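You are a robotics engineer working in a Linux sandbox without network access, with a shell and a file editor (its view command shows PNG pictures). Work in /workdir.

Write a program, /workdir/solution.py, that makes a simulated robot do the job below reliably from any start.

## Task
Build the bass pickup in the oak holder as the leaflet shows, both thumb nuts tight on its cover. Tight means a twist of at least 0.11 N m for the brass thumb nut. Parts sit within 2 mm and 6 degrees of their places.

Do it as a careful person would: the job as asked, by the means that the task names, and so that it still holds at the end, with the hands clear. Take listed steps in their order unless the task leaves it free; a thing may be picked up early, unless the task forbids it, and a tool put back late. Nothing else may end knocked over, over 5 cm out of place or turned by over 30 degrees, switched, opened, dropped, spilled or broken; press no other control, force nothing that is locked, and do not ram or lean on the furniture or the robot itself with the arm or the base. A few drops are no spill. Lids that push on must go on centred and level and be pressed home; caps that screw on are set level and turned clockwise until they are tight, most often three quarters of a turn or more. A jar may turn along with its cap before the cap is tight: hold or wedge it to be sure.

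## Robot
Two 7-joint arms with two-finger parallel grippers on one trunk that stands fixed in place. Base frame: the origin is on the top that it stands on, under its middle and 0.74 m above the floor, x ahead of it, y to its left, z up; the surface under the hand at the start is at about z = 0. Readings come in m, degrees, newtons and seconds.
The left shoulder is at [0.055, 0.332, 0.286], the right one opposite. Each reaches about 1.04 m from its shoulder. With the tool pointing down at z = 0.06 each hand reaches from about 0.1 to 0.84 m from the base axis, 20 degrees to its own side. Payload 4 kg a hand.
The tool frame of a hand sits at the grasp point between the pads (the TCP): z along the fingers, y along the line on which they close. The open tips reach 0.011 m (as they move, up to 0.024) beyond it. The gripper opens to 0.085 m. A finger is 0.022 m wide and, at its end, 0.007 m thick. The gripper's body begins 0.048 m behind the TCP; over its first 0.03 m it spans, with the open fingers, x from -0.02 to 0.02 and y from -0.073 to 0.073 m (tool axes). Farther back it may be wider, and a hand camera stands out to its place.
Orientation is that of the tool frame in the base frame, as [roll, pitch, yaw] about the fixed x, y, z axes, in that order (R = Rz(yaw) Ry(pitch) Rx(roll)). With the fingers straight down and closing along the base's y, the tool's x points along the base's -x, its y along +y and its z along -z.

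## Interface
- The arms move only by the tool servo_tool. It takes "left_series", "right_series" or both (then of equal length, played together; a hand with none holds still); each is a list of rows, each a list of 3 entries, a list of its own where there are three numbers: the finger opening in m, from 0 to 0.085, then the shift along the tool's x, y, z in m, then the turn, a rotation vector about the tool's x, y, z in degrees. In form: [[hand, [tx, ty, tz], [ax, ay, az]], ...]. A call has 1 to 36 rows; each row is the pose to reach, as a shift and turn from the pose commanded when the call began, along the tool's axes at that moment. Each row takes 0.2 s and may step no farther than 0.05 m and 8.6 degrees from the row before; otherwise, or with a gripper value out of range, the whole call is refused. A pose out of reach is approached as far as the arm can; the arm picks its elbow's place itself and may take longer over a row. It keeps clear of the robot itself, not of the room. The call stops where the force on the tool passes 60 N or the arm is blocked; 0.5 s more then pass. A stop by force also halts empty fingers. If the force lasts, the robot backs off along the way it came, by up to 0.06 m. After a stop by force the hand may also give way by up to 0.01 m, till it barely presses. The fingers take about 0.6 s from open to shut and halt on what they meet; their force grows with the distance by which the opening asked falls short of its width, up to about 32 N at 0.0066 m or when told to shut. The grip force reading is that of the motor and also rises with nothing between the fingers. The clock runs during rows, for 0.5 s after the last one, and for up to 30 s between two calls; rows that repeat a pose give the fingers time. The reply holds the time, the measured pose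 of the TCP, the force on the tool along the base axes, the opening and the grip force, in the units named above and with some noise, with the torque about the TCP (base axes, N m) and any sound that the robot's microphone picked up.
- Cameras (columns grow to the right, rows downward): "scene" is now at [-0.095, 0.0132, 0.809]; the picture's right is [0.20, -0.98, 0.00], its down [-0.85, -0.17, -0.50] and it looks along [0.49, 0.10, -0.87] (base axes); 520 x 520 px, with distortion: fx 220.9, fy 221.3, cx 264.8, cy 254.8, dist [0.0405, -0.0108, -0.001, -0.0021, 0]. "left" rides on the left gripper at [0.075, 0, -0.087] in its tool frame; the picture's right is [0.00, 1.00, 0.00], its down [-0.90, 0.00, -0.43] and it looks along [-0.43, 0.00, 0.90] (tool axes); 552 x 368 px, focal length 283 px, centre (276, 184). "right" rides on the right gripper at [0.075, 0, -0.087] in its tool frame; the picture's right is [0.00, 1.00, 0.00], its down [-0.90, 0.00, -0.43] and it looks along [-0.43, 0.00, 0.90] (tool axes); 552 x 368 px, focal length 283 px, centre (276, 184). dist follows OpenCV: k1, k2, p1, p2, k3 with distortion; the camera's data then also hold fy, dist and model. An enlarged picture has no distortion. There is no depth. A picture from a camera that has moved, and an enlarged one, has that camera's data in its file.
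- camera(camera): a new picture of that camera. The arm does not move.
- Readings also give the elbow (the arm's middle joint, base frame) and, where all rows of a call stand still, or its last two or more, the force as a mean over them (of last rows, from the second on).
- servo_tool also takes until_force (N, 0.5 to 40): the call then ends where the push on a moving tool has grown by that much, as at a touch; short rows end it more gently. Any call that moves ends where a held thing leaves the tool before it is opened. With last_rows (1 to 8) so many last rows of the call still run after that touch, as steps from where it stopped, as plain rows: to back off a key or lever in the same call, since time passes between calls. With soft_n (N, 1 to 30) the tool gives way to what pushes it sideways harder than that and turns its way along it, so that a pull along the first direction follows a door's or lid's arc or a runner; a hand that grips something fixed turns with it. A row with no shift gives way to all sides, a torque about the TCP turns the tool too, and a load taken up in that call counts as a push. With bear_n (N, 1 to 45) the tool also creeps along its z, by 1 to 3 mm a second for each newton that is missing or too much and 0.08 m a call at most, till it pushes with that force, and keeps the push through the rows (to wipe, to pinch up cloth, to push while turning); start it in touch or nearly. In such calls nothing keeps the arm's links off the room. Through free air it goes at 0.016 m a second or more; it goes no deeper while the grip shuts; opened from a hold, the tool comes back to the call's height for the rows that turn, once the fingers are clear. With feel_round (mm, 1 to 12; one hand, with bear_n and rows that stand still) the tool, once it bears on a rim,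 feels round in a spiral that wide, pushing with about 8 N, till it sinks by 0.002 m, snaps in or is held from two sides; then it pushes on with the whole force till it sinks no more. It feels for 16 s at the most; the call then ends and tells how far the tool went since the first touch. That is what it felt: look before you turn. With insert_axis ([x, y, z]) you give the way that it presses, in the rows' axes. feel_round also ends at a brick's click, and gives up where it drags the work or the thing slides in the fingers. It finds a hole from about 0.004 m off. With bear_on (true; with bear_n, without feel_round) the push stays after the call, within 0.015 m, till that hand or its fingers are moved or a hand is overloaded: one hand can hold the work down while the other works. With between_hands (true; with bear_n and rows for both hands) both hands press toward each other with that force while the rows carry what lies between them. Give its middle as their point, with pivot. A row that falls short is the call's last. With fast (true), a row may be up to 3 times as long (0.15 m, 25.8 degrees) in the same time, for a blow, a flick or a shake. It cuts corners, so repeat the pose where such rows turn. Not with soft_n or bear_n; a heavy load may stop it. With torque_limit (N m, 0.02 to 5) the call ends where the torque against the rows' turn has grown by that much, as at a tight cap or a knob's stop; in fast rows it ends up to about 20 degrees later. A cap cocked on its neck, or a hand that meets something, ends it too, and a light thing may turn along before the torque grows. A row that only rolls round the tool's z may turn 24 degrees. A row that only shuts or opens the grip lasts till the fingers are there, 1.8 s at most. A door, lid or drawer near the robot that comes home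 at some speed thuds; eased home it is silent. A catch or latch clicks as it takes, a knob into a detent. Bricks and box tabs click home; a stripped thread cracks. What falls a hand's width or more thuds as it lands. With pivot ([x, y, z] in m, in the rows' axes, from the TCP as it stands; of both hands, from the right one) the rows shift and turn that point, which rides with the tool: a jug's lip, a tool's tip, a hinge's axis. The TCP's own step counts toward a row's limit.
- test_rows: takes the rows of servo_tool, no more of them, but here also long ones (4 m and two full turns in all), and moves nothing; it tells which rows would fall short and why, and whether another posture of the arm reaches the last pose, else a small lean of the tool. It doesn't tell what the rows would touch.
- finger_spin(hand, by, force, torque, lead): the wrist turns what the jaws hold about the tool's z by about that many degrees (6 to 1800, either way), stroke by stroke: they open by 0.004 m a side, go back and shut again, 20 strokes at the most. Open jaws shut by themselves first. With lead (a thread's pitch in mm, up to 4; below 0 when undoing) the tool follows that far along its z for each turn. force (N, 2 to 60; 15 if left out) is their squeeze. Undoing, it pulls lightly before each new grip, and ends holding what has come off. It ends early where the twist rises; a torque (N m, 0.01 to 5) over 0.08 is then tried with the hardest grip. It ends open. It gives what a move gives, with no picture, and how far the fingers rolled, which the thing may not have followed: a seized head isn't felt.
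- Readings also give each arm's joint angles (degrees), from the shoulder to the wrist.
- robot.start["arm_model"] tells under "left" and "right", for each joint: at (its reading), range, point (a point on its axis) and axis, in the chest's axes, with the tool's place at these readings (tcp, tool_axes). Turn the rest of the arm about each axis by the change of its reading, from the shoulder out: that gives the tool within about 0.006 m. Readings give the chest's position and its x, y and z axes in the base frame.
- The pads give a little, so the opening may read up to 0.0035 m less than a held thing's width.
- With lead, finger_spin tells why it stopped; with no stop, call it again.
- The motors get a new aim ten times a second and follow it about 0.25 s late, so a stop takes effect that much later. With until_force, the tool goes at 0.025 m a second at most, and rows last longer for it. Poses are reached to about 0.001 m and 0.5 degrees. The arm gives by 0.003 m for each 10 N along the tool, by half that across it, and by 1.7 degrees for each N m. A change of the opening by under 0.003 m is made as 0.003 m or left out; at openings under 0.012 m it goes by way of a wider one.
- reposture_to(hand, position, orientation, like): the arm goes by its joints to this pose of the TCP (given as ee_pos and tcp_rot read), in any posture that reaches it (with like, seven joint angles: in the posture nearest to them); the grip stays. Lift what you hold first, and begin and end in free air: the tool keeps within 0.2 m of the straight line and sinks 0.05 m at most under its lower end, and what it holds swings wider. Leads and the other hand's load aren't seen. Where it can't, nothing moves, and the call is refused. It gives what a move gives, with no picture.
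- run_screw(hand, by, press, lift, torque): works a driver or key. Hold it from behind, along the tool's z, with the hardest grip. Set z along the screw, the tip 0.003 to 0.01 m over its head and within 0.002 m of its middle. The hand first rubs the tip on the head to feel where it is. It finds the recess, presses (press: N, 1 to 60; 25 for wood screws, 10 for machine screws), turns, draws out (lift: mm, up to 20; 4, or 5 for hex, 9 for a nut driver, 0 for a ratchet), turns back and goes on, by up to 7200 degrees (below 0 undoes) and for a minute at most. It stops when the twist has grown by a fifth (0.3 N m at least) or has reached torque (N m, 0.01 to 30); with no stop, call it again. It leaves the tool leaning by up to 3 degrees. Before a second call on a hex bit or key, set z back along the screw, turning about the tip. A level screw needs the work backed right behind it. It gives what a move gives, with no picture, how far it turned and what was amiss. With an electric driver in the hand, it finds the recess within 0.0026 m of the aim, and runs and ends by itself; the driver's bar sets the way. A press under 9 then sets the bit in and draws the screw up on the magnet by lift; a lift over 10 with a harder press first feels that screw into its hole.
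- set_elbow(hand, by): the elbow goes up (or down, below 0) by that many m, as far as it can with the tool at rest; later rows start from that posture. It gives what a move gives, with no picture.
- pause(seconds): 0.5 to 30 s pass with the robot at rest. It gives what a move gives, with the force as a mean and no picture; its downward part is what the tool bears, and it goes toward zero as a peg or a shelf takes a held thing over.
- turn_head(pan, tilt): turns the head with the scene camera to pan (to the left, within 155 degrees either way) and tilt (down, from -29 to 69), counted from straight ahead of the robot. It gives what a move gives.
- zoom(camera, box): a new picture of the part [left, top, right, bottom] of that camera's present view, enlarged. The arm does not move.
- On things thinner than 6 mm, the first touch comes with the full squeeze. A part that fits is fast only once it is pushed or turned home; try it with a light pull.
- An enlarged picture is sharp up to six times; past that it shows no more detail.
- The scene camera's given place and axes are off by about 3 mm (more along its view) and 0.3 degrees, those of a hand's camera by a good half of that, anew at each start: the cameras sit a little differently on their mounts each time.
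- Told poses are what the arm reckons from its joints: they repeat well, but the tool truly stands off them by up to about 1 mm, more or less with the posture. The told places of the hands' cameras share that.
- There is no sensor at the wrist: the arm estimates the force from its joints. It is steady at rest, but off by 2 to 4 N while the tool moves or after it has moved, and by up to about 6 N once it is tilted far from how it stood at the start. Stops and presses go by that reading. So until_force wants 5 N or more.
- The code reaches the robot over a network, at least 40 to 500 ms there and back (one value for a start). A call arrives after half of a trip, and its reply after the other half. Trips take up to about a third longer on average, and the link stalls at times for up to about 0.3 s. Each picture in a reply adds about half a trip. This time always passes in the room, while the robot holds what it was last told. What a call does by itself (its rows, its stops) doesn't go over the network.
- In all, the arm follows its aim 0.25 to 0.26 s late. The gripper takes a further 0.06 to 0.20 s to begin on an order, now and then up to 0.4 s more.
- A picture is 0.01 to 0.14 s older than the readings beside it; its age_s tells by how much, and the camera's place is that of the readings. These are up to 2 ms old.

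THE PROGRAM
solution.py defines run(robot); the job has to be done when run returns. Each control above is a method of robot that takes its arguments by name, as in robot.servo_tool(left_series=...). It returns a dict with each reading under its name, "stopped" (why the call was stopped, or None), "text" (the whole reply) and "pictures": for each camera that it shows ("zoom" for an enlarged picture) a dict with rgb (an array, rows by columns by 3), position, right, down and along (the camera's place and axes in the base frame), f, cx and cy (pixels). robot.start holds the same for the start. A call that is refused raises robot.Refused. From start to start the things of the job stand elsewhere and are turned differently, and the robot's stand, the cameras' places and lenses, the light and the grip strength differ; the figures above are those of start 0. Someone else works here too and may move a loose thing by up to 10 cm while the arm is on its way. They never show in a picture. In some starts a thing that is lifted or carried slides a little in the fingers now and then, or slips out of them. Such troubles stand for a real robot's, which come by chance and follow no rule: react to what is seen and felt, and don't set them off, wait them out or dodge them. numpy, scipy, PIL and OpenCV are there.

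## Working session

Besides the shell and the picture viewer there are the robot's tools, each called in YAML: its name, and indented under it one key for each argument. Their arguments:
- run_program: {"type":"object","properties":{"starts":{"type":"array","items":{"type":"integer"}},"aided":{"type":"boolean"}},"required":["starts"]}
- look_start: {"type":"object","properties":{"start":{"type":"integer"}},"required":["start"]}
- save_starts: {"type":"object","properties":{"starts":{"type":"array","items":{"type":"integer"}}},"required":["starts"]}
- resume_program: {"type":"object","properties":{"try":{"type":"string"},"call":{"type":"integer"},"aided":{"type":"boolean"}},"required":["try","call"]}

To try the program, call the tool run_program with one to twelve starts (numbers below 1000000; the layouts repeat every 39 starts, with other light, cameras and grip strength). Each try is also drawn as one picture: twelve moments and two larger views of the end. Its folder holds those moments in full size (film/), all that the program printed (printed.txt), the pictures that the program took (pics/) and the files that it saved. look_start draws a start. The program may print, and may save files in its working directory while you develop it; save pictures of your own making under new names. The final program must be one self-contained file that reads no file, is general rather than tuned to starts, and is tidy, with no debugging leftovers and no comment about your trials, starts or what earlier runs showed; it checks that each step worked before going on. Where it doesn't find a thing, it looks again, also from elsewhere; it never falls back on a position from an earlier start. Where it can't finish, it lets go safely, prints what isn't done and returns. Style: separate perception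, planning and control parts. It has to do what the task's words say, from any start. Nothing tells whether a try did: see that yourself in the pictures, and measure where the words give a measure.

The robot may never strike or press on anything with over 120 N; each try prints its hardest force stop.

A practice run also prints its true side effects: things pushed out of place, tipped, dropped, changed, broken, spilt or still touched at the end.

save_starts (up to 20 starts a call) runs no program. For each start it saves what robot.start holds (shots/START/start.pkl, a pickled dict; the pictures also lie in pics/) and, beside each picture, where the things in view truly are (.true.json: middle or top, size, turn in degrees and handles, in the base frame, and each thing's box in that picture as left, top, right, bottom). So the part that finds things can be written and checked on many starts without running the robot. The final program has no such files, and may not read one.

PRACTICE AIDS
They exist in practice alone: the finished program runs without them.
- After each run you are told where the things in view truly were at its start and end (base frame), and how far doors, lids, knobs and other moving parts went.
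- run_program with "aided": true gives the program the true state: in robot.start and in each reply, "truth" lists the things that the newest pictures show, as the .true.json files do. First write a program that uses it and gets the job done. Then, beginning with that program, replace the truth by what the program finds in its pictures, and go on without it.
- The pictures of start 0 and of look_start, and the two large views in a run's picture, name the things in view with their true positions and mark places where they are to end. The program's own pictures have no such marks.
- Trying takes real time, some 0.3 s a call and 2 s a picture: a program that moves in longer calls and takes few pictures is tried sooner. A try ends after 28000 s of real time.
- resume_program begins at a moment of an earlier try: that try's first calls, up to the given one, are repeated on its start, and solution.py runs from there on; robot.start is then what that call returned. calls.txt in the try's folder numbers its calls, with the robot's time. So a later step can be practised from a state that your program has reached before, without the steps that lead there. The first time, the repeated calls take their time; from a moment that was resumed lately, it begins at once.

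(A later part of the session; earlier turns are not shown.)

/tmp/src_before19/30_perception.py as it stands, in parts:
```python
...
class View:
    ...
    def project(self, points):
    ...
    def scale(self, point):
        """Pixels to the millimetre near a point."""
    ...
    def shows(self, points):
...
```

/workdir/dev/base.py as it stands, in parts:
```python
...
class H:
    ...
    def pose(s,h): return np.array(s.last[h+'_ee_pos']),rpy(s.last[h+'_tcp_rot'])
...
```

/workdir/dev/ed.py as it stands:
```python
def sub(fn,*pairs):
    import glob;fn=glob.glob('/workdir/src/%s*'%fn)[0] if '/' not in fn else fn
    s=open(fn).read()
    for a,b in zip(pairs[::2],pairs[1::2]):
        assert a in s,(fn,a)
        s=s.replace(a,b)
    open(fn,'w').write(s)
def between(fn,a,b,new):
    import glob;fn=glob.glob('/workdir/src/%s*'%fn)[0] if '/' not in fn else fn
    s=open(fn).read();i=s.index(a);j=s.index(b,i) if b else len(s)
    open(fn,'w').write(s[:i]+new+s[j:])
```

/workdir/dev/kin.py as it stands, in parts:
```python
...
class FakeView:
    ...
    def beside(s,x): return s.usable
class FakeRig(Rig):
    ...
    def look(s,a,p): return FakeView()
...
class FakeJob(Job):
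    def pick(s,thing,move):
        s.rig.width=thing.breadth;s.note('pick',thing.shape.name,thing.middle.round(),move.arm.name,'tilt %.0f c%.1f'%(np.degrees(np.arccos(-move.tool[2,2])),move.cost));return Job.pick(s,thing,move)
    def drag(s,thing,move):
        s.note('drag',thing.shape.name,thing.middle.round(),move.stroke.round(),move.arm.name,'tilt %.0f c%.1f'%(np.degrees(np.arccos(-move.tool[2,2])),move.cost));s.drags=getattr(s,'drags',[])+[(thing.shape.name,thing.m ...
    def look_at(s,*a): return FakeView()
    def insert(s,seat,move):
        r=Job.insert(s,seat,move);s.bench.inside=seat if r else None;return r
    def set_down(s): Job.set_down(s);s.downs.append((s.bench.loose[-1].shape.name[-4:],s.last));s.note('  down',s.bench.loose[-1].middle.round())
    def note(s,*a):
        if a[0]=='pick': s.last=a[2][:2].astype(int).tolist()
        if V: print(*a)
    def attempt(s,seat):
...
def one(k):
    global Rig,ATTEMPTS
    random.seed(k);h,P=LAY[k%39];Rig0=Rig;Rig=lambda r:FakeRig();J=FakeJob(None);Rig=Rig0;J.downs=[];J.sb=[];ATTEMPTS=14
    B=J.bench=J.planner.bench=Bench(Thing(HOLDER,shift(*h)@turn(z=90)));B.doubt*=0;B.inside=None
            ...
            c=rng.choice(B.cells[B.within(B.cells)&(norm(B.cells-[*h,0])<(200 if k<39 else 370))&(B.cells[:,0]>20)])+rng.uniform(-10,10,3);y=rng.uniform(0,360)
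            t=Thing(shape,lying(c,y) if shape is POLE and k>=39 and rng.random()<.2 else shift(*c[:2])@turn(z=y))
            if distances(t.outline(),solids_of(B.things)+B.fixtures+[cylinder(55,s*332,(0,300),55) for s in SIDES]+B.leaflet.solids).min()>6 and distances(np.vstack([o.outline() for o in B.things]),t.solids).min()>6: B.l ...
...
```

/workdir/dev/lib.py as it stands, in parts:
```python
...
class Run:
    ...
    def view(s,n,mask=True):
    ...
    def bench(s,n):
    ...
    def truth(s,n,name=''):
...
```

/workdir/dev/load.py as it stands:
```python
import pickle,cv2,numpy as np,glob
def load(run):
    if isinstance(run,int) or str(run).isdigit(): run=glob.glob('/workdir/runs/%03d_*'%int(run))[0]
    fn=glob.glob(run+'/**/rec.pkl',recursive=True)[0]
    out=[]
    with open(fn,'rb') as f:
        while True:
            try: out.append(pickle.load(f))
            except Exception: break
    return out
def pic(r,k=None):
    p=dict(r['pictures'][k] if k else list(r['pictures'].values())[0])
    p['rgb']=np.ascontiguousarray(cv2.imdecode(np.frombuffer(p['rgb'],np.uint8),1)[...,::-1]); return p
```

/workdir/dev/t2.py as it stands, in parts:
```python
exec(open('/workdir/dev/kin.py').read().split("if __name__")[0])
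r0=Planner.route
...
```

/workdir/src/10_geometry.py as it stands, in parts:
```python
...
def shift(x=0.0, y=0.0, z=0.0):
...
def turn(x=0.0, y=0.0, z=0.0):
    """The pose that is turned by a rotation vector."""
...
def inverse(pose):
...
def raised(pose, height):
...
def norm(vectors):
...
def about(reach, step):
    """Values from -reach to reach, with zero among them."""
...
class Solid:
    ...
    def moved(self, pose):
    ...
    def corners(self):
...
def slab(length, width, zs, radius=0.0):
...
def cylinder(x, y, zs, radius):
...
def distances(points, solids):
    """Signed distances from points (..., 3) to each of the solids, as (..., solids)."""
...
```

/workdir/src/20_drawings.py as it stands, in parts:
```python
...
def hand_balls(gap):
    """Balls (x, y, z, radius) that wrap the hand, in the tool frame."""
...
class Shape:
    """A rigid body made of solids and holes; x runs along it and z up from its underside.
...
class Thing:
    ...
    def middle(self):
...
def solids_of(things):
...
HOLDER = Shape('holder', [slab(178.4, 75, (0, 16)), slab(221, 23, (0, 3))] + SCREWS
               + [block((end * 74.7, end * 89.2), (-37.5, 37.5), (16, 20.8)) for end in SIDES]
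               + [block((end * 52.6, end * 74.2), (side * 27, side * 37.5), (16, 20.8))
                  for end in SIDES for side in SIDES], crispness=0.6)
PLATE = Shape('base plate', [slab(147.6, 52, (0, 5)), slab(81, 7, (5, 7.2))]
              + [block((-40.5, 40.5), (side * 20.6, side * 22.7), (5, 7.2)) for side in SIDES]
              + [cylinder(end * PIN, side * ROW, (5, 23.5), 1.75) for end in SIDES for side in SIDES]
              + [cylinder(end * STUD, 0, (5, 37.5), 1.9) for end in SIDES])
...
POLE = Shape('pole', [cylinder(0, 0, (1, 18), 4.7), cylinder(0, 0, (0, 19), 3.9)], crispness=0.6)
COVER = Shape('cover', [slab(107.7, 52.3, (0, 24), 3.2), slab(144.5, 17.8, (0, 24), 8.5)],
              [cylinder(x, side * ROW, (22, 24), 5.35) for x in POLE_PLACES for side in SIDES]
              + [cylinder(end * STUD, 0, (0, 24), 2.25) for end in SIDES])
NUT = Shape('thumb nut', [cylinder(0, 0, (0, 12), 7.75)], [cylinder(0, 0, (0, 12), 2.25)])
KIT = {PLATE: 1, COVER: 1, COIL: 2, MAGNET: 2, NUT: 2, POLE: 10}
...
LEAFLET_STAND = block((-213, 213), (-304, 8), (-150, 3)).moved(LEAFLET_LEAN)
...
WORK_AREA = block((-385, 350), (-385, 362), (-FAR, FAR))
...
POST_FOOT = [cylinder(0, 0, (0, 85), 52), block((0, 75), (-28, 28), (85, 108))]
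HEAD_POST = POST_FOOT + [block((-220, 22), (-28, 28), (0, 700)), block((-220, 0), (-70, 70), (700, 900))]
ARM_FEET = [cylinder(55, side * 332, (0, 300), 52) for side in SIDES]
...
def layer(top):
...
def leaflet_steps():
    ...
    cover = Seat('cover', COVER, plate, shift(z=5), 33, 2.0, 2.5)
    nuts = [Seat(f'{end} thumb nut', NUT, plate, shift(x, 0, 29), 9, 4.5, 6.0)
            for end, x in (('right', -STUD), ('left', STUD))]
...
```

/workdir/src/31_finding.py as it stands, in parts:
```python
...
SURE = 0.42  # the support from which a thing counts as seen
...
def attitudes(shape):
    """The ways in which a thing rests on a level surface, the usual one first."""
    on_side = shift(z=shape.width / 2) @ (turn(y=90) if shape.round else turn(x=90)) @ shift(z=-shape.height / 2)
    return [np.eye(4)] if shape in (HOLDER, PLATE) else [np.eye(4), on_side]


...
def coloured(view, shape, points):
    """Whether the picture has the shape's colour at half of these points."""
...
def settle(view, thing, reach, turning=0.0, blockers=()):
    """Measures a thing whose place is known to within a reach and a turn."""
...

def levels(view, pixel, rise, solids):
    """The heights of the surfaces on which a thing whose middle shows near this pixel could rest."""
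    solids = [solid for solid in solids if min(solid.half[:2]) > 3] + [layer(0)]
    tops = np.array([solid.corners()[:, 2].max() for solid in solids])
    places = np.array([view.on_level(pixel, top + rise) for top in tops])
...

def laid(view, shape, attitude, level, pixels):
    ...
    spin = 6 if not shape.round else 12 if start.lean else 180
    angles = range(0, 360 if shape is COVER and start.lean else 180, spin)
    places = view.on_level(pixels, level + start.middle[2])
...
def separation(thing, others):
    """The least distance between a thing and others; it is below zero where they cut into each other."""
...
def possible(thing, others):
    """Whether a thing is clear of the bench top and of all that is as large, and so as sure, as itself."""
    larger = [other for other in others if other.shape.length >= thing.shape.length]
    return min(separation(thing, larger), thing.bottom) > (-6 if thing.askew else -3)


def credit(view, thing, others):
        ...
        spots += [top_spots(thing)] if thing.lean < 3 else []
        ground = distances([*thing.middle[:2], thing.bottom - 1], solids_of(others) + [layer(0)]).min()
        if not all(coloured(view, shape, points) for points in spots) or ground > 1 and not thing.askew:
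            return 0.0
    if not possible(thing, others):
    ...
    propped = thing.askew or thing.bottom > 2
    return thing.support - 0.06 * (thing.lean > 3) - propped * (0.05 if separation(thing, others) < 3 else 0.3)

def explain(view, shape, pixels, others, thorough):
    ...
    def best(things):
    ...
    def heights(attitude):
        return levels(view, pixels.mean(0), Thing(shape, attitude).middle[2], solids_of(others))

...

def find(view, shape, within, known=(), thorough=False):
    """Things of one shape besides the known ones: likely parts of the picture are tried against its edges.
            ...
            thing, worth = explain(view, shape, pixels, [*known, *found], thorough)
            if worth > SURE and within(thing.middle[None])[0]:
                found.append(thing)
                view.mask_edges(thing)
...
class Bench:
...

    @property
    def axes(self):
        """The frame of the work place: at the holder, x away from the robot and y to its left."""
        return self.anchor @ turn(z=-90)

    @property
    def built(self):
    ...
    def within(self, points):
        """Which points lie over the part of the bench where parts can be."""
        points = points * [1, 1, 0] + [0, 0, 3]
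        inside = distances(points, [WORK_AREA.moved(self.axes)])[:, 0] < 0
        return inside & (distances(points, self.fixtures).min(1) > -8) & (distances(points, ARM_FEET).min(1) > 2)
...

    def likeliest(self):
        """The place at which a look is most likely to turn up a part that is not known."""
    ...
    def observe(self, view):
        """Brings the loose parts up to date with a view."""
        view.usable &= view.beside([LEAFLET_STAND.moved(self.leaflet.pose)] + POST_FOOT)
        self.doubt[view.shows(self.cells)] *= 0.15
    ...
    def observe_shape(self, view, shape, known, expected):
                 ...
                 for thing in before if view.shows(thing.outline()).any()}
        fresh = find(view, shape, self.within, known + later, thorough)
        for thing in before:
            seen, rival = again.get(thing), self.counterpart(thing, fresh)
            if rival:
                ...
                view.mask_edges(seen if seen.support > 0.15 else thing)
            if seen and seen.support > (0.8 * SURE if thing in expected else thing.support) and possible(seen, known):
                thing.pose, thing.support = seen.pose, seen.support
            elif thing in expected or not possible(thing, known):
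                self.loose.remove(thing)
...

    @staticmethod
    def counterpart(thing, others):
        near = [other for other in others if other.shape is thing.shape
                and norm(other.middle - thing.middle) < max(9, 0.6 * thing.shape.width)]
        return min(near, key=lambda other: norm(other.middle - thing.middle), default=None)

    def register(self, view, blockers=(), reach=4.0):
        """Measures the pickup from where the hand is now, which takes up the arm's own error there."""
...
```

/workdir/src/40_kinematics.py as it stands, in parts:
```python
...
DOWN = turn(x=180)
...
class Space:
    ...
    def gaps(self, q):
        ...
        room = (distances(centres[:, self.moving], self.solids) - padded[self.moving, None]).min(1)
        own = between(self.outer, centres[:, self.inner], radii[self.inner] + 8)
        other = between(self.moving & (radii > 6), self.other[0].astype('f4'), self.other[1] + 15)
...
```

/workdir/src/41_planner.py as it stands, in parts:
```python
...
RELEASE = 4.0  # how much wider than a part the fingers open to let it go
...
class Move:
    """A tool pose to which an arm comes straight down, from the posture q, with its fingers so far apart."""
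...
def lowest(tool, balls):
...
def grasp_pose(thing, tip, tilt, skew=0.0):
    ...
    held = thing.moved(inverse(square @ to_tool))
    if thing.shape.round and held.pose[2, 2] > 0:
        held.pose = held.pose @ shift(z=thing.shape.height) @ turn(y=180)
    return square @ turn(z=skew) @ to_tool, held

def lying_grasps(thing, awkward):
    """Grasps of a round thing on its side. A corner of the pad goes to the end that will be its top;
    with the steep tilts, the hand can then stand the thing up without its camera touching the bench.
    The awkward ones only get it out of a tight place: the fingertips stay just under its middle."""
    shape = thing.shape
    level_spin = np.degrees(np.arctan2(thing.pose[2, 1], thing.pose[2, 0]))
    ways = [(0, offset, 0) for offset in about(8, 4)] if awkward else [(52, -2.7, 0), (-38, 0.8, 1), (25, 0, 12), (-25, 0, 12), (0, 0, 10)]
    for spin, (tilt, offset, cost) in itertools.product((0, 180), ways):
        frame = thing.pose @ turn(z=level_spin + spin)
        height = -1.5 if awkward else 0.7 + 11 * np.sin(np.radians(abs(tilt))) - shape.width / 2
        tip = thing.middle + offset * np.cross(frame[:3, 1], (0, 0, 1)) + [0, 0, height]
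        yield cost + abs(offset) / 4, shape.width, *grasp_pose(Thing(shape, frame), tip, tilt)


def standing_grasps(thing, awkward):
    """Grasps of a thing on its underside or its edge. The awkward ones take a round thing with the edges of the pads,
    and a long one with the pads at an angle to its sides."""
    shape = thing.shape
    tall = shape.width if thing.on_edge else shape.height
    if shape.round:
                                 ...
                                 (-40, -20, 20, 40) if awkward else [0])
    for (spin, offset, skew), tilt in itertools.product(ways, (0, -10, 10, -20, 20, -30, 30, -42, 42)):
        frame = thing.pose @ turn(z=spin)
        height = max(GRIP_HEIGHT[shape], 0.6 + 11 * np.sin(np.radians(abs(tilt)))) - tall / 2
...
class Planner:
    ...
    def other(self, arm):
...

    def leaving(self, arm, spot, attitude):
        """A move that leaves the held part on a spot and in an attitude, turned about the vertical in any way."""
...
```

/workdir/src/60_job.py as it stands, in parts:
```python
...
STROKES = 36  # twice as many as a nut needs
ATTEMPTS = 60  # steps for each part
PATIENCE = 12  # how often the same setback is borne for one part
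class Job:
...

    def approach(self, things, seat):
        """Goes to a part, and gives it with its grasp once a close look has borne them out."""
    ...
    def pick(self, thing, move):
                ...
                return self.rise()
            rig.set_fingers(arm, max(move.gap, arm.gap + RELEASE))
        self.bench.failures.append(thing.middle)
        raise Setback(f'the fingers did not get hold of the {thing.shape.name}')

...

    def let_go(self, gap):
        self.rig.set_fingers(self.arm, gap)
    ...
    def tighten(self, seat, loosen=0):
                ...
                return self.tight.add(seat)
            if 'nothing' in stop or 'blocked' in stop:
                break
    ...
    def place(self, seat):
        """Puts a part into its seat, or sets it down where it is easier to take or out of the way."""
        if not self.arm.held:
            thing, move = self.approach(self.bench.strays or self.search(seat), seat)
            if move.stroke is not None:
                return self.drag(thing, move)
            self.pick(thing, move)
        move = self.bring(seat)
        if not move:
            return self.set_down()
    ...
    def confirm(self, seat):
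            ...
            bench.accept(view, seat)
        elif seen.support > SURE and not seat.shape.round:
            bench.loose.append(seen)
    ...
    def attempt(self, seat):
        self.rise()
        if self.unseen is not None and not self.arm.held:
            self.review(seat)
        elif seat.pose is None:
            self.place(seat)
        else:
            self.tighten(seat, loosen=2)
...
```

View /workdir/pics/s0.png

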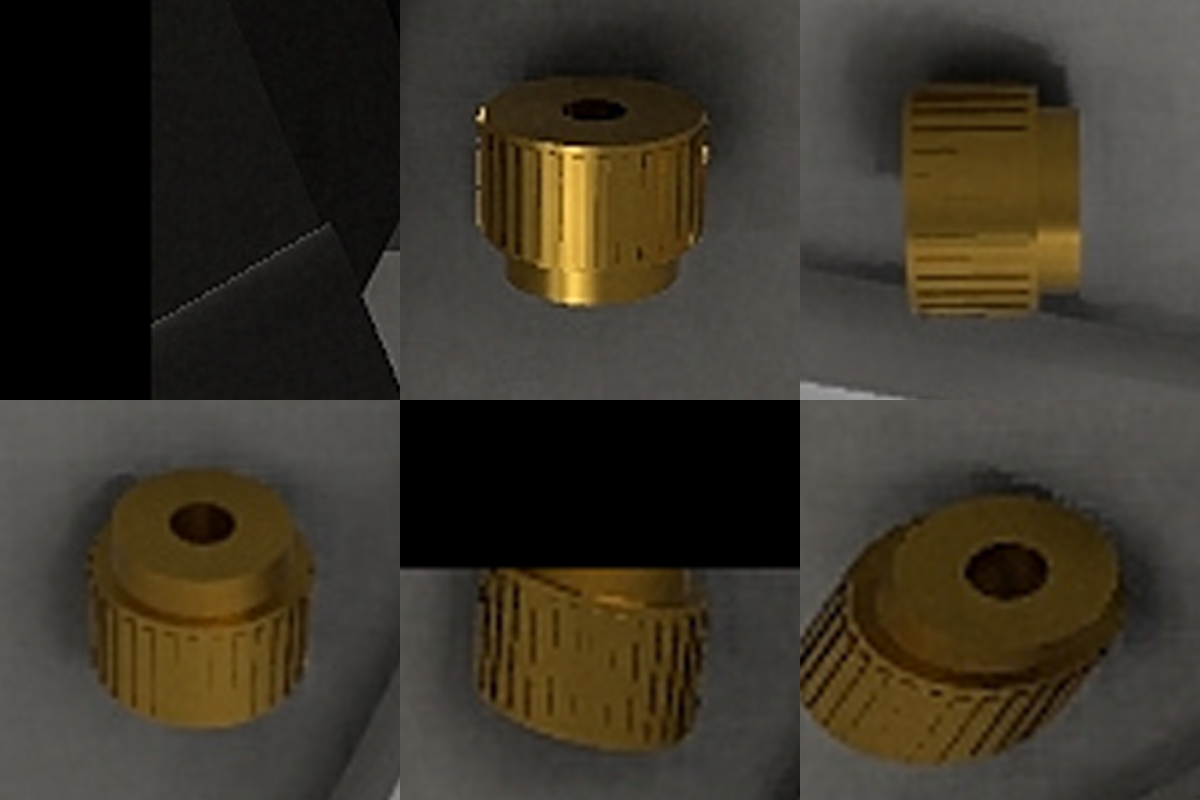

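```bash
cd /workdir; export OMP_NUM_THREADS=1 OPENBLAS_NUM_THREADS=1; cp -r src /workdir/dev/src_021; cat > /tmp/a.py <<'E'
exec(open('/workdir/dev/lib.py').read())
import glob
# fit variants of the nut drawing on standing nuts and on the lying one
cases=[]
for d in ['021_0','021_1','021_4','021_19','021_27','021_29']:
    R=Run(d);k=0
    for n,(name,kw,r) in R.calls.items():
        if name=='zoom' and kw['camera']!='scene' and n>300:
            for nm,c,_,tilt in R.truth(n,'nut'):
                if c[2]<8 and k<5:
                    v=R.view(n)
                    if v.scale(np.array(c))>2.5 and v.shows(np.array([c]))[0]: cases.append((v,shift(*c[:2])));k+=1
    gaps=[1000*r[h+'_finger_gap'] for n,(name,kw,r) in R.calls.items() if name=='servo_tool' for h in('left','right') if 13.5<1000*r[h+'_finger_gap']<17 and r[h+'_gripper_force']>15 and n>400]
    print(d,np.round(np.median(gaps),1) if gaps else None,end='; ')
print(len(cases))
R=Run('021_2');lie=[R.view(n) for n in (760,753,755,585,597)]
for rh,rc,hc in [(7.75,7.75,3),(7.75,6.3,3),(8,6.3,3),(8,6.5,3),(8.2,6.5,3),(8,6.0,3),(8,6.3,2.6),(8,6.3,3.4)]:
    S=Shape('n',[cylinder(0,0,(hc,12),rh),cylinder(0,0,(0,hc+1),rc)],[cylinder(0,0,(0,12),2.25)])
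    s=[settle(v,Thing(S,p),3) for v,p in cases];f=[settle(v,Thing(S,p@shift(z=12)@DOWN),3) for v,p in cases]
    L=[max((settle(v,Thing(S,shift(312,279)@turn(z=a)@attitudes(S)[1]),5,10) for a in range(0,360,20)),key=lambda t:t.support) for v in lie]
    print(rh,rc,hc,'up %.3f min %.2f flipped %.3f minlead %.2f'%(np.mean([t.support for t in s]),min(t.support for t in s),np.mean([t.support for t in f]),min(a.support-b.support for a,b in zip(s,f))),[(round(t.support,2),round(np.degrees(np.arctan2(t.pose[1,2],t.pose[0,2])))) for t in L])
E
python3 /tmp/a.py | sed 's/np.float64//g'
```

```text
021_0 14.0; 021_1 14.0; 021_4 14.1; 021_19 14.0; 021_27 15.0; 021_29 14.4; 19
7.75 7.75 3 up 0.641 min 0.50 flipped 0.642 minlead -0.01 [((0.41), 14), ((0.57), 107), ((0.44), 110), ((0.49), -73), ((0.49), -76)]
7.75 6.3 3 up 0.731 min 0.56 flipped 0.365 minlead 0.26 [((0.45), 106), ((0.54), 108), ((0.7), 109), ((0.67), 107), ((0.44), 101)]
8 6.3 3 up 0.600 min 0.46 flipped 0.409 minlead 0.08 [((0.47), 109), ((0.65), 108), ((0.6), 107), ((0.63), 107), ((0.4), -76)]
8 6.5 3 up 0.594 min 0.47 flipped 0.408 minlead 0.09 [((0.48), 109), ((0.63), 108), ((0.53), 108), ((0.58), 108), ((0.4), -76)]
8.2 6.5 3 up 0.397 min 0.28 flipped 0.287 minlead 0.05 [((0.43), 109), ((0.55), 108), ((0.43), 107), ((0.51), 108), ((0.41), -76)]
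8 6.0 3 up 0.594 min 0.46 flipped 0.398 minlead 0.10 [((0.47), 108), ((0.65), 108), ((0.55), 108), ((0.61), 107), ((0.45), 104)]
8 6.3 2.6 up 0.561 min 0.42 flipped 0.386 minlead 0.08 [((0.5), -163), ((0.63), 108), ((0.63), 108), ((0.68), 107), ((0.43), -76)]
8 6.3 3.4 up 0.612 min 0.49 flipped 0.398 minlead 0.10 [((0.48), 108), ((0.63), 109), ((0.62), 108), ((0.62), 107), ((0.38), -76)]
```

```bash
cd /workdir; export OMP_NUM_THREADS=1 OPENBLAS_NUM_THREADS=1; cat > /tmp/e.py <<'E'
exec(open('/workdir/dev/ed.py').read())
sub('20',"NUT = Shape('thumb nut', [cylinder(0, 0, (0, 12), 7.75)], [cylinder(0, 0, (0, 12), 2.25)])",
"NUT = Shape('thumb nut', [cylinder(0, 0, (3, 12), 7.75), cylinder(0, 0, (0, 4), 6.3)], [cylinder(0, 0, (0, 12), 2.25)])",
'''    @property
    def on_edge(self):''','''    @property
    def upside_down(self):
        return self.pose[2, 2] < -0.7

    @property
    def on_edge(self):''',
"HEAD_POST = POST_FOOT + [","POST_STEM = slab(60, 56, (0, 420)).moved(shift(z=60) @ turn(y=-18))\nHEAD_POST = POST_FOOT + [",
"9, 4.5, 6.0)","9, 4.5, 5.0)")
sub('31','''    return [np.eye(4)] if shape in (HOLDER, PLATE) else [np.eye(4), on_side]
''','''    on_head = shift(z=shape.height) @ turn(y=180)
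    return [np.eye(4), on_side, on_head][:1 if shape in (HOLDER, PLATE) else 3 if shape is NUT else 2]
''',
"360 if shape is COVER and start.lean else 180","360 if shape in (COVER, NUT) and start.lean else 180",
'''def levels(view, pixel, rise, solids):
    """The heights of the surfaces on which a thing whose middle shows near this pixel could rest."""
    solids = [solid for solid in solids if min(solid.half[:2]) > 3] + [layer(0)]
''','''def floors(things):
    """The solids on which a part can come to rest: the bench top and the things that are not round."""
    return solids_of(thing for thing in things if not thing.shape.round) + [layer(0)]


def levels(view, pixel, rise, others):
    """The heights of the surfaces on which a thing whose middle shows near this pixel could rest."""
    solids = [solid for solid in floors(others) if min(solid.half[:2]) > 3]
''',
"Thing(shape, attitude).middle[2], solids_of(others))","Thing(shape, attitude).middle[2], others)",
'''    """Whether a thing is clear of the bench top and of all that is as large, and so as sure, as itself."""
    larger = [other for other in others if other.shape.length >= thing.shape.length]
    return min(separation(thing, larger), thing.bottom) > (-6 if thing.askew else -3)
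''','''    """Whether a thing rests on something, and cuts into nothing that is as large, and so as sure, as itself."""
    larger = [other for other in others if other.shape.length >= thing.shape.length]
    if thing.shape.round and not thing.askew:
        borne = distances([*thing.middle[:2], thing.bottom - 1], floors(others)).min() < 1.5
    else:
        borne = thing.bottom < (3 if thing.shape.round else 20) or separation(thing, others) < 4
    return borne and min(separation(thing, larger), thing.bottom) > (-6 if thing.askew else -3)
''',
'''        ground = distances([*thing.middle[:2], thing.bottom - 1], solids_of(others) + [layer(0)]).min()
        if not all(coloured(view, shape, points) for points in spots) or ground > 1 and not thing.askew:
''','''        if not all(coloured(view, shape, points) for points in spots):
''',
"0.06 * (thing.lean > 3) -","0.06 * (thing.lean > 3 or thing.upside_down) -",
'''            if worth > SURE and within(thing.middle[None])[0]:
''','''            if worth > SURE and within(thing.middle[None])[0] and not counterpart(view, thing, found):
''',
'''def find(view, shape, within''','''def counterpart(view, thing, others):
    """The one of some others, if any, that is the same thing: it has the same place, or shows at the same spot."""
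    def distance(other):
        aside = norm(view.project(other.middle) - view.project(thing.middle)) / view.scale(thing.middle)
        return min(norm(other.middle - thing.middle), 1.5 * aside)

    return min((other for other in others if distance(other) < max(8.5, 0.6 * thing.shape.width)), key=distance, default=None)


def find(view, shape, within''',
"self.counterpart(thing, fresh)","counterpart(view, thing, fresh)",
'''    @staticmethod
    def counterpart(thing, others):
        near = [other for other in others if other.shape is thing.shape
                and norm(other.middle - thing.middle) < max(9, 0.6 * thing.shape.width)]
        return min(near, key=lambda other: norm(other.middle - thing.middle), default=None)

''','',
'''            if seen and seen.support > (0.8 * SURE if thing in expected else thing.support) and possible(seen, known):
                thing.pose, thing.support = seen.pose, seen.support
''','''            if (seen and seen.support > (0.8 * SURE if thing in expected else thing.support)
                    and possible(seen, known) and not counterpart(view, seen, confirmed)):
                thing.pose, thing.support = seen.pose, seen.support
                confirmed.append(thing)
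''',
'''        fresh = find(view, shape, self.within, known + later, thorough)
        for thing in before:
''','''        fresh, confirmed = find(view, shape, self.within, known + later, thorough), []
        for thing in sorted(before, key=lambda thing: thing.bottom):
''',
"view.beside([LEAFLET_STAND.moved(self.leaflet.pose)] + POST_FOOT)","view.beside([LEAFLET_STAND.moved(self.leaflet.pose), POST_STEM] + POST_FOOT)",
"inside = distances(points, [WORK_AREA.moved(self.axes)])[:, 0] < 0","inside = (distances(points, [WORK_AREA.moved(self.axes)])[:, 0] < 0) & (points[:, 0] > -40)",
'''    def likeliest(self):''','''    def forget(self, thing):
        """A part could not be taken; it has to be found afresh."""
        self.failures.append(thing.middle)
        if thing in self.loose:
            self.loose.remove(thing)

    def likeliest(self):''')
sub('40',"radii[self.inner] + 8)","radii[self.inner] + 18)")
sub('41',"    if thing.shape.round and held.pose[2, 2] > 0:\n","    if thing.shape is POLE and held.pose[2, 2] > 0:  # either end may be its top\n")
between('41','def lying_grasps','def standing_grasps','''def lying_grasps(thing, awkward):
    """Grasps of a round thing on its side. The hand leans so far toward its top that it can then stand the thing up,
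    with the pads and the camera just clear of the bench. The awkward ones only get it out of a tight place."""
    shape = thing.shape
    level_spin = np.degrees(np.arctan2(thing.pose[2, 1], thing.pose[2, 0]))
    if awkward:
        ways = [(0, offset, -1.5) for offset in about(8, 4)] + [(tilt, 0, 5.4 - shape.width / 2) for tilt in (-25, 25)]
    else:
        ways = [(tilt, np.sign(tilt) * (shape.height / 2 + 0.3 - 11 * np.cos(np.radians(tilt))),
                 0.7 + 11 * np.sin(np.radians(abs(tilt))) - shape.width / 2) for tilt in (52, -38)]
    for spin, (tilt, offset, height) in itertools.product((0, 180), ways):
        frame = thing.pose @ turn(z=level_spin + spin)
        tip = thing.middle + offset * np.cross(frame[:3, 1], (0, 0, 1)) + [0, 0, height]
        tool, held = grasp_pose(Thing(shape, frame), tip, tilt)
        if awkward or held.pose[2, 2] < 0:
            yield awkward * (abs(offset) / 4 + abs(tilt) / 20), shape.width, tool, held


''')
sub('41','''    for (spin, offset, skew), tilt in itertools.product(ways, (0, -10, 10, -20, 20, -30, 30, -42, 42)):
''','''    tilts = [-42] if thing.upside_down and not awkward else [0, -10, 10, -20, 20, -30, 30, -42, 42]
    for (spin, offset, skew), tilt in itertools.product(ways, tilts):
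''',
'''    and a long one with the pads at an angle to its sides."""''','''    and a long one with the pads at an angle to its sides. One on its head is taken so that it can be laid on its side."""''')
between('41','    def leaving','    @staticmethod\n    def straight_down','''    def leavings(self, arm, spot, attitude):
        """The moves that leave the held part on a spot and in an attitude, turned about the vertical in any way."""
        held, gap = arm.held, arm.held.breadth + 12
        tools = [shift(*spot) @ turn(z=spin) @ attitude @ inverse(held.pose) for spin in range(0, 360, 30)]
        tools = [raised(tool, max(0, 0.3 - lowest(tool, hand_balls(held.breadth)))) for tool in tools if tool[2, 2] < -0.5]
        rooms = hand_room(tools, gap, solids_of(self.bench.things)) if tools else []
        return [Move(tool, gap, 0, held, True) for tool, room in zip(tools, rooms) if room > 3]

    def setting_down(self, arm):
        """A move that leaves the held part, upright if it can be, where it is easily taken to its seat or stood up."""
        held, spare = arm.held, None
        seat = next((seat for seat in self.bench.seats if seat.pose is None), None)
        seat = seat if seat and seat.shape is held.shape else None
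        upright, *others = attitudes(held.shape)
        for attitude in [upright] + [rest @ turn(z=spin) for rest in others for spin in (0, 180)]:
            lying = held.shape.round and attitude is not upright
            for spot in itertools.islice(self.free_spots(arm), 14):
                moves = self.leavings(arm, spot, attitude)
                handy = [move for move in moves if not lying or self.choose([held.moved(move.tool)], self.arms)]
                move = self.best(arm, handy)
                if move and (lying or self.choose([held.moved(move.tool)], self.arms, seat)):
                    return move
                spare = spare or self.best(arm, moves)
            if spare:
                self.bench.failures.append(held.moved(spare.tool).middle)
                return spare
        return None

''')
between('60','    def approach','    def pick','''    def next_part(self, seat):
        """The part to go for, and the move if it has one; it may be a neighbour that is in the way."""
        planner, things = self.planner, self.bench.strays or self.search(seat)
        thing, move = planner.fetching(things, seat, self.arms)
        if not move:
            thing, move = planner.fetching([other for thing in things for other in planner.neighbours(thing)], None, self.arms)
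        return thing or random.choice(things), move

    def approach(self, thing, move, seat):
        """Goes to a part, and gives the move for it once a close look has borne it out."""
        for _ in range(3):
            if not move:
                break
            self.travel(move.arm, move.q)
            self.bench.observe(self.rig.look(self.arm, thing.corners(35)))
            if thing not in self.bench.loose:
                raise Setback(f'the {thing.shape.name} has gone from its place')
            move = self.planner.fetching([thing], seat, self.arms)[1]
            if move and self.over(move):
                return move
        raise Setback(f'the {thing.shape.name} cannot be got at')

''')
sub('60','''            rig.set_fingers(arm, max(move.gap, arm.gap + RELEASE))
        self.bench.failures.append(thing.middle)
''','''            rig.set_fingers(arm, max(move.gap, arm.gap + RELEASE))
''',
'''    def let_go(self, gap):''','''    def fetch(self, seat):
        """Picks up a part, or draws it into the open; if that fails, its place is looked at afresh."""
        thing, move = self.next_part(seat)
        try:
            move = self.approach(thing, move, seat)
            (self.pick if move.stroke is None else self.drag)(thing, move)
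        except Setback:
            self.bench.forget(thing)
            self.unseen = thing.middle
            raise

    def let_go(self, gap):''',
'''        if not self.arm.held:
            thing, move = self.approach(self.bench.strays or self.search(seat), seat)
            if move.stroke is not None:
                return self.drag(thing, move)
            self.pick(thing, move)
        move = self.bring(seat)
''','''        move = self.bring(seat)
''',
'''"""Puts a part into its seat, or sets''','''"""Puts the held part into its seat, or sets''',
'''        if self.unseen is not None and not self.arm.held:
            self.review(seat)
        elif seat.pose is None:
            self.place(seat)
''','''        if self.arm.held:
            self.place(seat)
        elif self.unseen is not None:
            self.review(seat)
        elif seat.pose is None:
            self.fetch(seat)
''',
"if 'nothing' in stop or 'blocked' in stop:","if arm.gap < NUT.width or 'blocked' in stop:",
"elif seen.support > SURE and not seat.shape.round:","elif seen.support > SURE and not seat.shape.round and possible(seen, bench.built):",
"ATTEMPTS = 60","ATTEMPTS = 80")
E
python3 /tmp/e.py; cat dev/trace.py | head -90; cat dev/spins.py; python3 dev/spins.py 021 2>&1 | tail -5 | cut -c1-400
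```

```text
# ---- development trace (not part of the final program) ----
_LOG = open('log.txt', 'w')
_T0 = [0]
def _log(*a):
    import time
    print('%4d %5.1f' % (REC.n, time.process_time()), *a, file=_LOG, flush=True)
def _tw(P): return np.r_[P[:3, 3], rotation_vector(P)].round(1).tolist()
def _d(x):
    if isinstance(x, Thing): return '%s@%s h%.0f up%.2f s%.2f' % (x.shape.name, x.middle.round(1).tolist(), heading(x.pose), x.pose[2, 2], x.support)
    if isinstance(x, Move): return 'Move(%s %s tilt%.0f yaw%.0f gap%.0f c%.1f%s)' % (x.arm and x.arm.name, x.tool[:3, 3].round(1).tolist(), np.degrees(np.arcsin(x.tool[2, 0])), heading(x.tool), x.gap, x.cost, '' if x.stroke is None else ' stroke %s' % x.stroke[:2].round())
    if isinstance(x, (Seat, Shape, Arm)): return x.name
    if isinstance(x, (list, tuple)): return '[' + ', '.join(_d(y) for y in x[:3]) + ']'
    if isinstance(x, np.ndarray): return str(_tw(x) if x.shape == (4, 4) else x.round(1).tolist()) if x.size <= 16 else ''
    if isinstance(x, View): return 'view'
    return '%.2f' % x if isinstance(x, float) else str(x)
def _wrap(cls, name, after=None, before=None):
    fn = getattr(cls, name)
    def w(self, *a, **k):
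        state = before(self, *a) if before else None
        try: r = fn(self, *a, **k)
        except Setback as e:
            if name == 'attempt': _log('!! SETBACK', a[0].name, e); _SB.append('%d %s' % (REC.n, e))
            raise
        _log(name, after(self, r, state, *a) if after else _d(a) + ' -> ' + _d(r))
        return r
    setattr(cls, name, w)
_SB = []
def _snap(self, *a):
    b = self.bench
    REC.note('state', seat=a[0].name, blob=_dump(self))
def _dump(job):
    b = job.bench
    return dict(frame=b.frame, seats=[s.pose for s in b.seats], block=b.pole_block.pose, leaflet=b.leaflet.pose, cells=b.cells, doubt=b.doubt,
                loose=[(t.shape.name, t.pose, t.support) for t in b.loose], arm=job.arm.name, tight=[s.name for s in job.tight],
                arms={a.name: (a.camera, a.asked_gap, a.aim, a.held and (a.held.shape.name, a.held.pose)) for a in job.rig.arms})
_wrap(Job, 'attempt', lambda s, r, st, seat: '== ' + seat.name + (' done' if seat.pose is not None else ' open'), _snap)
_wrap(Job, 'survey', lambda s, r, st: str(_tw(s.bench.frame)) + ' leaflet %.2f block %.2f ' % (s.bench.leaflet.support, s.bench.pole_block.support) + str({k.name: sum(t.shape is k for t in s.bench.loose) for k in KIT}))
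_wrap(Planner, 'fetching', lambda s, r, st, *a: _d(r))
_wrap(Planner, 'setting_down', lambda s, r, st, *a: _d(r))
_wrap(Job, 'drag'); _wrap(Job, 'look_at'); _wrap(Job, 'bring')
_wrap(Rig, 'lower', lambda s, r, st, arm, goal: '%.1f err %s z %.1f' % (r, (arm.tool - goal)[:2, 3].round(1), arm.tool[2, 3]))
_wrap(Job, 'insert', lambda s, r, st, seat, m: '%s %s' % (seat.name, r))
_wrap(Rig, 'spin', lambda s, r, st, arm, *a: '%s %s %s' % (r[:60], arm.tool[:3, 3].round(1), arm.q.round()))
_wrap(Planner, 'screwing', lambda s, r, st, *a: _d(r) + str(r and r.q.round()))
_wrap(Job, 'topple')
_wrap(Bench, 'register', lambda s, r, st, *a: 's%.2f d=%s' % (_LAST[0], _tw(inverse(st) @ s.frame)), lambda s, *a: s.frame)
_wrap(Bench, 'remeasure', lambda s, r, st, v, seat: '%s off=%s' % (seat.name, _tw(inverse(seat.host.pose @ seat.place) @ seat.pose) if seat.host else ''))
_wrap(Bench, 'observe', lambda s, r, st, v: 'gone %s new %s' % ([_d(t) for t in st if t not in s.loose], [_d(t) for t in s.loose if t not in st]), lambda s, v: list(s.loose))
_wrap(Bench, 'inspect', lambda s, r, st, v, seat: '%s %s s%.2f' % (r[1], _tw(inverse(s.target(seat)) @ r[0].pose), r[0].support))
_LAST = [None, None]
_fit = fit
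def fit(view, shape, *a, **k):
    r = _fit(view, shape, *a, **k)
    import sys
    f = sys._getframe(1)
    if f.f_code.co_name == 'inspect': _LAST[1] = '%s s%.2f' % (_tw(inverse(f.f_locals['expected'].pose) @ r.pose), r.support)
    if f.f_code.co_name == 'register': _LAST[0] = r.support
    if f.f_code.co_name in ('inspect', 'register', 'measure_held'): REC.note('fit', by=f.f_code.co_name, camera=view.pose, shape=shape.name, pose=r.pose, support=r.support)
    return r
_mh = measure_held
def measure_held(view, tool, held):
    r = _mh(view, tool, held)
    _log('held', _tw(inverse(held.pose) @ r.pose), 's%.2f' % r.support)
    return r
_run0 = run
def run(robot):
    _run0(robot)
    print('setbacks:', '; '.join(_SB[:3]).replace('the ', ''), '(%d)' % len(_SB))
from lib import *
import sys,re,glob
for d in sorted(sum([glob.glob('runs/%s_start*'%a) for a in sys.argv[1:]],[])):
    try: R=Run(d)
    except Exception as e: continue
    last=None
    for n,(nm,kw,r) in R.calls.items():
        if nm=='finger_spin' and isinstance(r,dict) and 'text' in r:
            h=kw['hand'];p=R.reading(n-1)
            if d.endswith('29') and '018' in d and 463<n<509: continue
            print(d[5:].replace('start',''),n,h[0],kw['by'],np.round(p[h+'_joint angles']).astype(int),np.round(r[h+'_joint angles']).astype(int),'dElb',np.round(1000*(np.array(r[h+'_elbow'])-p[h+'_elbow'])).astype(int),re.findall(r'rolled: (\S+)',r['text']),re.findall(r'strokes: (\S+)',r['text']),(r['stopped'] or '')[4:12])
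021_4 484 l 140.0 [-19  29  26 124 -24  32 -37] [-48  29 -13 123  13  29  65] dElb [-62  80   4] ['140.0'] ['2'] 
021_4 486 l 140.0 [-19  29  26 124 -24  32 -37] [-48  29 -14 123  13  30  65] dElb [-64  82   3] ['140.0'] ['2'] 
021_4 488 l 140.0 [-18  29  26 124 -24  32 -38] [-46  28 -11 124  11  29  58] dElb [-60  76   4] ['118.0'] ['3'] twist at
021_4 490 l 140.0 [-18  29  26 124 -24  31 -38] [-19  29  25 124 -23  31 -33] dElb [-3  4  1] ['2.0'] ['2'] twist at
021_4 492 l 140.0 [-18  29  26 124 -24  31 -37] [-19  29  25 124 -22  31 -33] dElb [-2  3  1] ['2.0'] ['2'] twist at
```

```bash
cd /workdir; export OMP_NUM_THREADS=1 OPENBLAS_NUM_THREADS=1; cat > /tmp/e.py <<'E'
exec(open('/workdir/dev/ed.py').read())
sub('60',"if arm.gap < NUT.width or 'blocked' in stop:","if arm.gap < NUT.width or 'nothing' in stop or 'blocked' in stop:")
between('41','    if awkward:\n        ways = [(0, offset, -1.5)','def standing_grasps','''    ways = [(0, offset, -1.5) for offset in about(8, 4)] if awkward else []
    for tilt in (0, -25, 25) if awkward else (52, -38):
        sine, cosine = abs(turn(y=tilt)[0, [2, 0]])
        offset = 0 if awkward else np.sign(tilt) * (shape.height / 2 + 0.3 - 11 * cosine)
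        ways.append((tilt, offset, 0.7 + 11 * sine - shape.width / 2))
    for spin, (tilt, offset, height) in itertools.product((0, 180), ways):
        frame = thing.pose @ turn(z=level_spin + spin)
        tip = thing.middle + offset * np.cross(frame[:3, 1], (0, 0, 1)) + [0, 0, height]
        tool, held = grasp_pose(Thing(shape, frame), tip, tilt)
        if awkward or held.pose[2, 2] < 0:
            yield awkward * (abs(offset) / 4 + height + 4), shape.width, tool, held


''')
sub('/workdir/dev/kin.py','ATTEMPTS=14','ATTEMPTS=26',
"    def look_at(s,*a): return FakeView()","    def look_at(s,*a):\n        s.bench.loose+=s.__dict__.pop('lost',[]);return FakeView()\n    def fetch(s,seat):\n        was=list(s.bench.loose)\n        try: Job.fetch(s,seat)\n        except Setback:\n            s.lost=[t for t in was if t not in s.bench.loose];raise",
"Thing(shape,lying(c,y) if shape is POLE and k>=39 and rng.random()<.2 else","Thing(shape,shift(*c[:2])@turn(z=y)@attitudes(shape)[rng.integers(1,2+(shape is NUT))] if shape.round and k>=39 and rng.random()<.3 else")
E
python3 /tmp/e.py; V=1 timeout 500 python3 dev/kin.py 39 | cut -c1-150 | tail -45; timeout 400 python3 dev/kin.py 7 12 20 40 41 42| cut -c1-500
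```

```text
pick base plate [432. 343.  19.] left tilt 0 c2.2
pick magnet [292. -73.   3.] left tilt 0 c0.9
pick magnet [ 381. -164.    3.] left tilt 0 c2.2
pick coil [ 309. -197.    7.] left tilt 0 c1.2
pick coil [537. 378.   7.] left tilt 0 c5.6
pick pole [391.  35.  10.] left tilt 0 c0.6
pick pole [174.  23.  10.] left tilt 0 c1.4
pick pole [327. 255.  10.] left tilt 0 c3.4
pick pole [197. -62.  10.] left tilt 0 c0.7
pick pole [ 262. -159.   10.] left tilt 0 c1.1
pick pole [ 226. -207.   10.] left tilt 0 c1.1
pick pole [ 152. -205.    9.] left tilt 0 c4.6
pick pole [167. 248.   9.] right tilt 10 c6.5
pick pole [286. 394.  10.] right tilt 10 c11.9
drag pole [157. 271.   5.] [ 12. -69.   0.] right tilt 35 c3.5
pick pole [169. 202.   5.] right tilt 0 c0.0
  down [194.  77.   5.]
pick pole [194.  77.   5.] right tilt 38 c0.4
  down [194.  77.  10.]
pick pole [194.  77.  10.] right tilt 0 c0.5
pick cover [ 167. -105.   12.] left tilt 0 c1.2
pick thumb nut [268. 132.   6.] left tilt 42 c10.6
  down [234.  57.   8.]
pick thumb nut [234.  57.   8.] right tilt 38 c0.3
  down [234.  17.   6.]
pick thumb nut [234.  17.   6.] right tilt 0 c0.4
pick thumb nut [423. 122.   8.] right tilt 0 c-3.0
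  down [394. 217.   8.]
pick thumb nut [394. 217.   8.] right tilt 38 c0.3
  down [374. 237.   6.]
pick thumb nut [374. 237.   6.] right tilt 0 c0.9
39 77 cpu 21 move 209 sb 0 downs 6 [('pole', [157.0, 271.0])]  
7 277 cpu 27 move 159 sb 0 downs 3   
12 277 cpu 29 move 169 sb 0 downs 3   
40 77 cpu 23 move 216 sb 0 downs 5   
41 77 cpu 21 move 170 sb 0 downs 3   
20 227 cpu 51 move 155 sb 0 downs 1 [('coil', [47.0, 442.0])]  
42 177 cpu 27 move 244 sb 0 downs 9 [('pole', [97.0, 58.0])]  
```

```bash
cd /workdir; export OMP_NUM_THREADS=1 OPENBLAS_NUM_THREADS=1; cat dev/evalfind.py; timeout 560 python3 dev/evalfind.py 6 021_0 021_17 021_19 021_27 021_18 021_2 021_4 021_29 2>&1 | tail -25 | cut -c1-220
```

```text
exec(open('/workdir/dev/lib.py').read())
import multiprocessing as mp, collections
cv2.setNumThreads(1)
TN={'pickup base plate':'base plate','bar magnet':'magnet','wound coil':'coil','steel pole':'pole','pickup cover':'cover','brass thumb nut':'thumb nut'}
def cases(R,every=1):
    last=None;out=[]
    for n,(c,kw,r) in R.calls.items():
        if c!='zoom' or n<13 or 'truth' not in r: continue
        h=kw['camera'];p=r['pictures']['zoom']
        if h!='scene' and R.reading(n)[h+'_finger_gap']<.08: continue
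        key=np.r_[np.array(p['position'])*1000,np.array(p['along'])*200]
        if h!='scene' and any(norm(key-k)<6 for k,_ in out[-12:]): continue
        out.append((key,n))
    return [n for _,n in out][::every]
def one(rn):
    R=Run(rn);res=[]
    allt=[(n,TN[t['name']],np.array(t['centre'])*1000) for n,(c,kw,r) in R.calls.items() if c=='zoom' for t in r.get('truth',[]) if t['name'] in TN]
    for n in cases(R,EVERY):
        v=R.view(n);B=R.bench(max(n,R.states[0][0]+1));old=B.loose
        B.loose=[t for t in old if not t.shape.round and not v.shows(t.corners(3)).all()];kept=list(B.loose)
        ok=v.usable&v.beside(B.leaflet.solids+HEAD_POST[:3]);t0=time.process_time()
        if R.calls[n][1]['camera']=='scene':
            B.frame=settle(v,Thing(HOLDER,B.frame),6,1).pose if v.shows(Thing(HOLDER,B.frame).corners()).mean()>.4 else B.frame
        else: B.register(v) if v.shows(Thing(HOLDER,B.frame).corners()).mean()>.4 else 0
        B.observe(v);dt=time.process_time()-t0;seen=[t for t in B.loose if t not in kept]
        tr=[(TN[t['name']],np.array(t['centre'])*1000,t) for t in R.calls[n][2]['truth'] if t['name'] in TN]
        for name,c,t in tr:
            if norm((c-B.frame[:3,3])[:2]/[22,75])<1 and t['tilt']==0 and c[2]>15: continue
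            T=Thing(SH[name],shift(*c)@turn(z=t['yaw'])@shift(z=-SH[name].height/2))
            if not (sample(ok,v.project(T.corners(1))[None])>0).all() or any(k.shape.name==name and norm(k.middle-c)<15 for k in kept): continue
            m=min((s for s in seen if s.shape.name==name),key=lambda s:norm(s.middle-c),default=None)
            hit=m is not None and norm(m.middle-c)<(14 if R.calls[n][1]['camera']=='scene' else 5)
            if hit and SH[name].round and (m.pose[2,2]>.7)!=(t['tilt']<45 or t['tilt']>135): hit=False
            res.append((rn,n,name,'hit' if hit else 'miss',v.scale(c),m.support if hit else 0,c,R.calls[n][1]['camera']=='scene',t['tilt'],norm((m.middle-c)[:2]) if hit else 0))
        for s in seen:
            if not any(nm==s.shape.name and norm(c-s.middle)<15 for k,nm,c in allt): res.append((rn,n,s.shape.name,'false',v.scale(s.middle),s.support,s.middle,R.calls[n][1]['camera']=='scene',0,0))
        res.append((rn,n,'view','time',dt,0,0,0,0,0))
    return res
EVERY=int(sys.argv[1]);RUNS=sys.argv[2:] or ['014_1','014_3','014_4','015_0','015_1','015_3','015_4','015_5','015_7']
if __name__=='__main__':
    res=sum(mp.Pool(2).map(one,RUNS,1),[]);pickle.dump(res,open('/tmp/res.pkl','wb'))
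    T=[r[4] for r in res if r[3]=='time'];print('views',len(T),'cpu %.2f max %.2f'%(np.mean(T),max(T)))
    for name in TN.values():
        o=name.ljust(10)
        for lab,f in (('scene',lambda r:r[7]),('far',lambda r:not r[7] and r[4]<2),('near',lambda r:not r[7] and r[4]>=2)):
            x=[r for r in res if r[2]==name and f(r)];h=[r[5] for r in x if r[3]=='hit'];fp=[r[5] for r in x if r[3]=='false']
            o+=' | %s %d/%d s%.2f/%.2f fp%d(%.2f)'%(lab,len(h),len(h)+sum(r[3]=='miss' for r in x),np.percentile(h or [0],10),np.median(h or [0]),len(fp),max(fp or [0]))
        print(o)
views 102 cpu 2.64 max 12.98
base plate | scene 1/1 s0.58/0.58 fp0(0.00) | far 0/1 s0.00/0.00 fp0(0.00) | near 0/0 s0.00/0.00 fp0(0.00)
magnet     | scene 2/2 s0.73/0.77 fp1(0.56) | far 2/2 s0.56/0.70 fp0(0.00) | near 5/5 s0.64/0.71 fp0(0.00)
coil       | scene 4/4 s0.59/0.67 fp0(0.00) | far 2/2 s0.64/0.66 fp0(0.00) | near 0/0 s0.00/0.00 fp0(0.00)
pole       | scene 36/40 s0.68/0.87 fp4(0.73) | far 13/14 s0.57/0.72 fp9(0.58) | near 27/29 s0.63/0.80 fp9(0.81)
cover      | scene 0/0 s0.00/0.00 fp0(0.00) | far 2/2 s0.75/0.77 fp0(0.00) | near 0/0 s0.00/0.00 fp0(0.00)
thumb nut  | scene 1/3 s0.77/0.77 fp1(0.65) | far 1/1 s0.76/0.76 fp1(0.51) | near 8/8 s0.73/0.76 fp1(0.55)
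```

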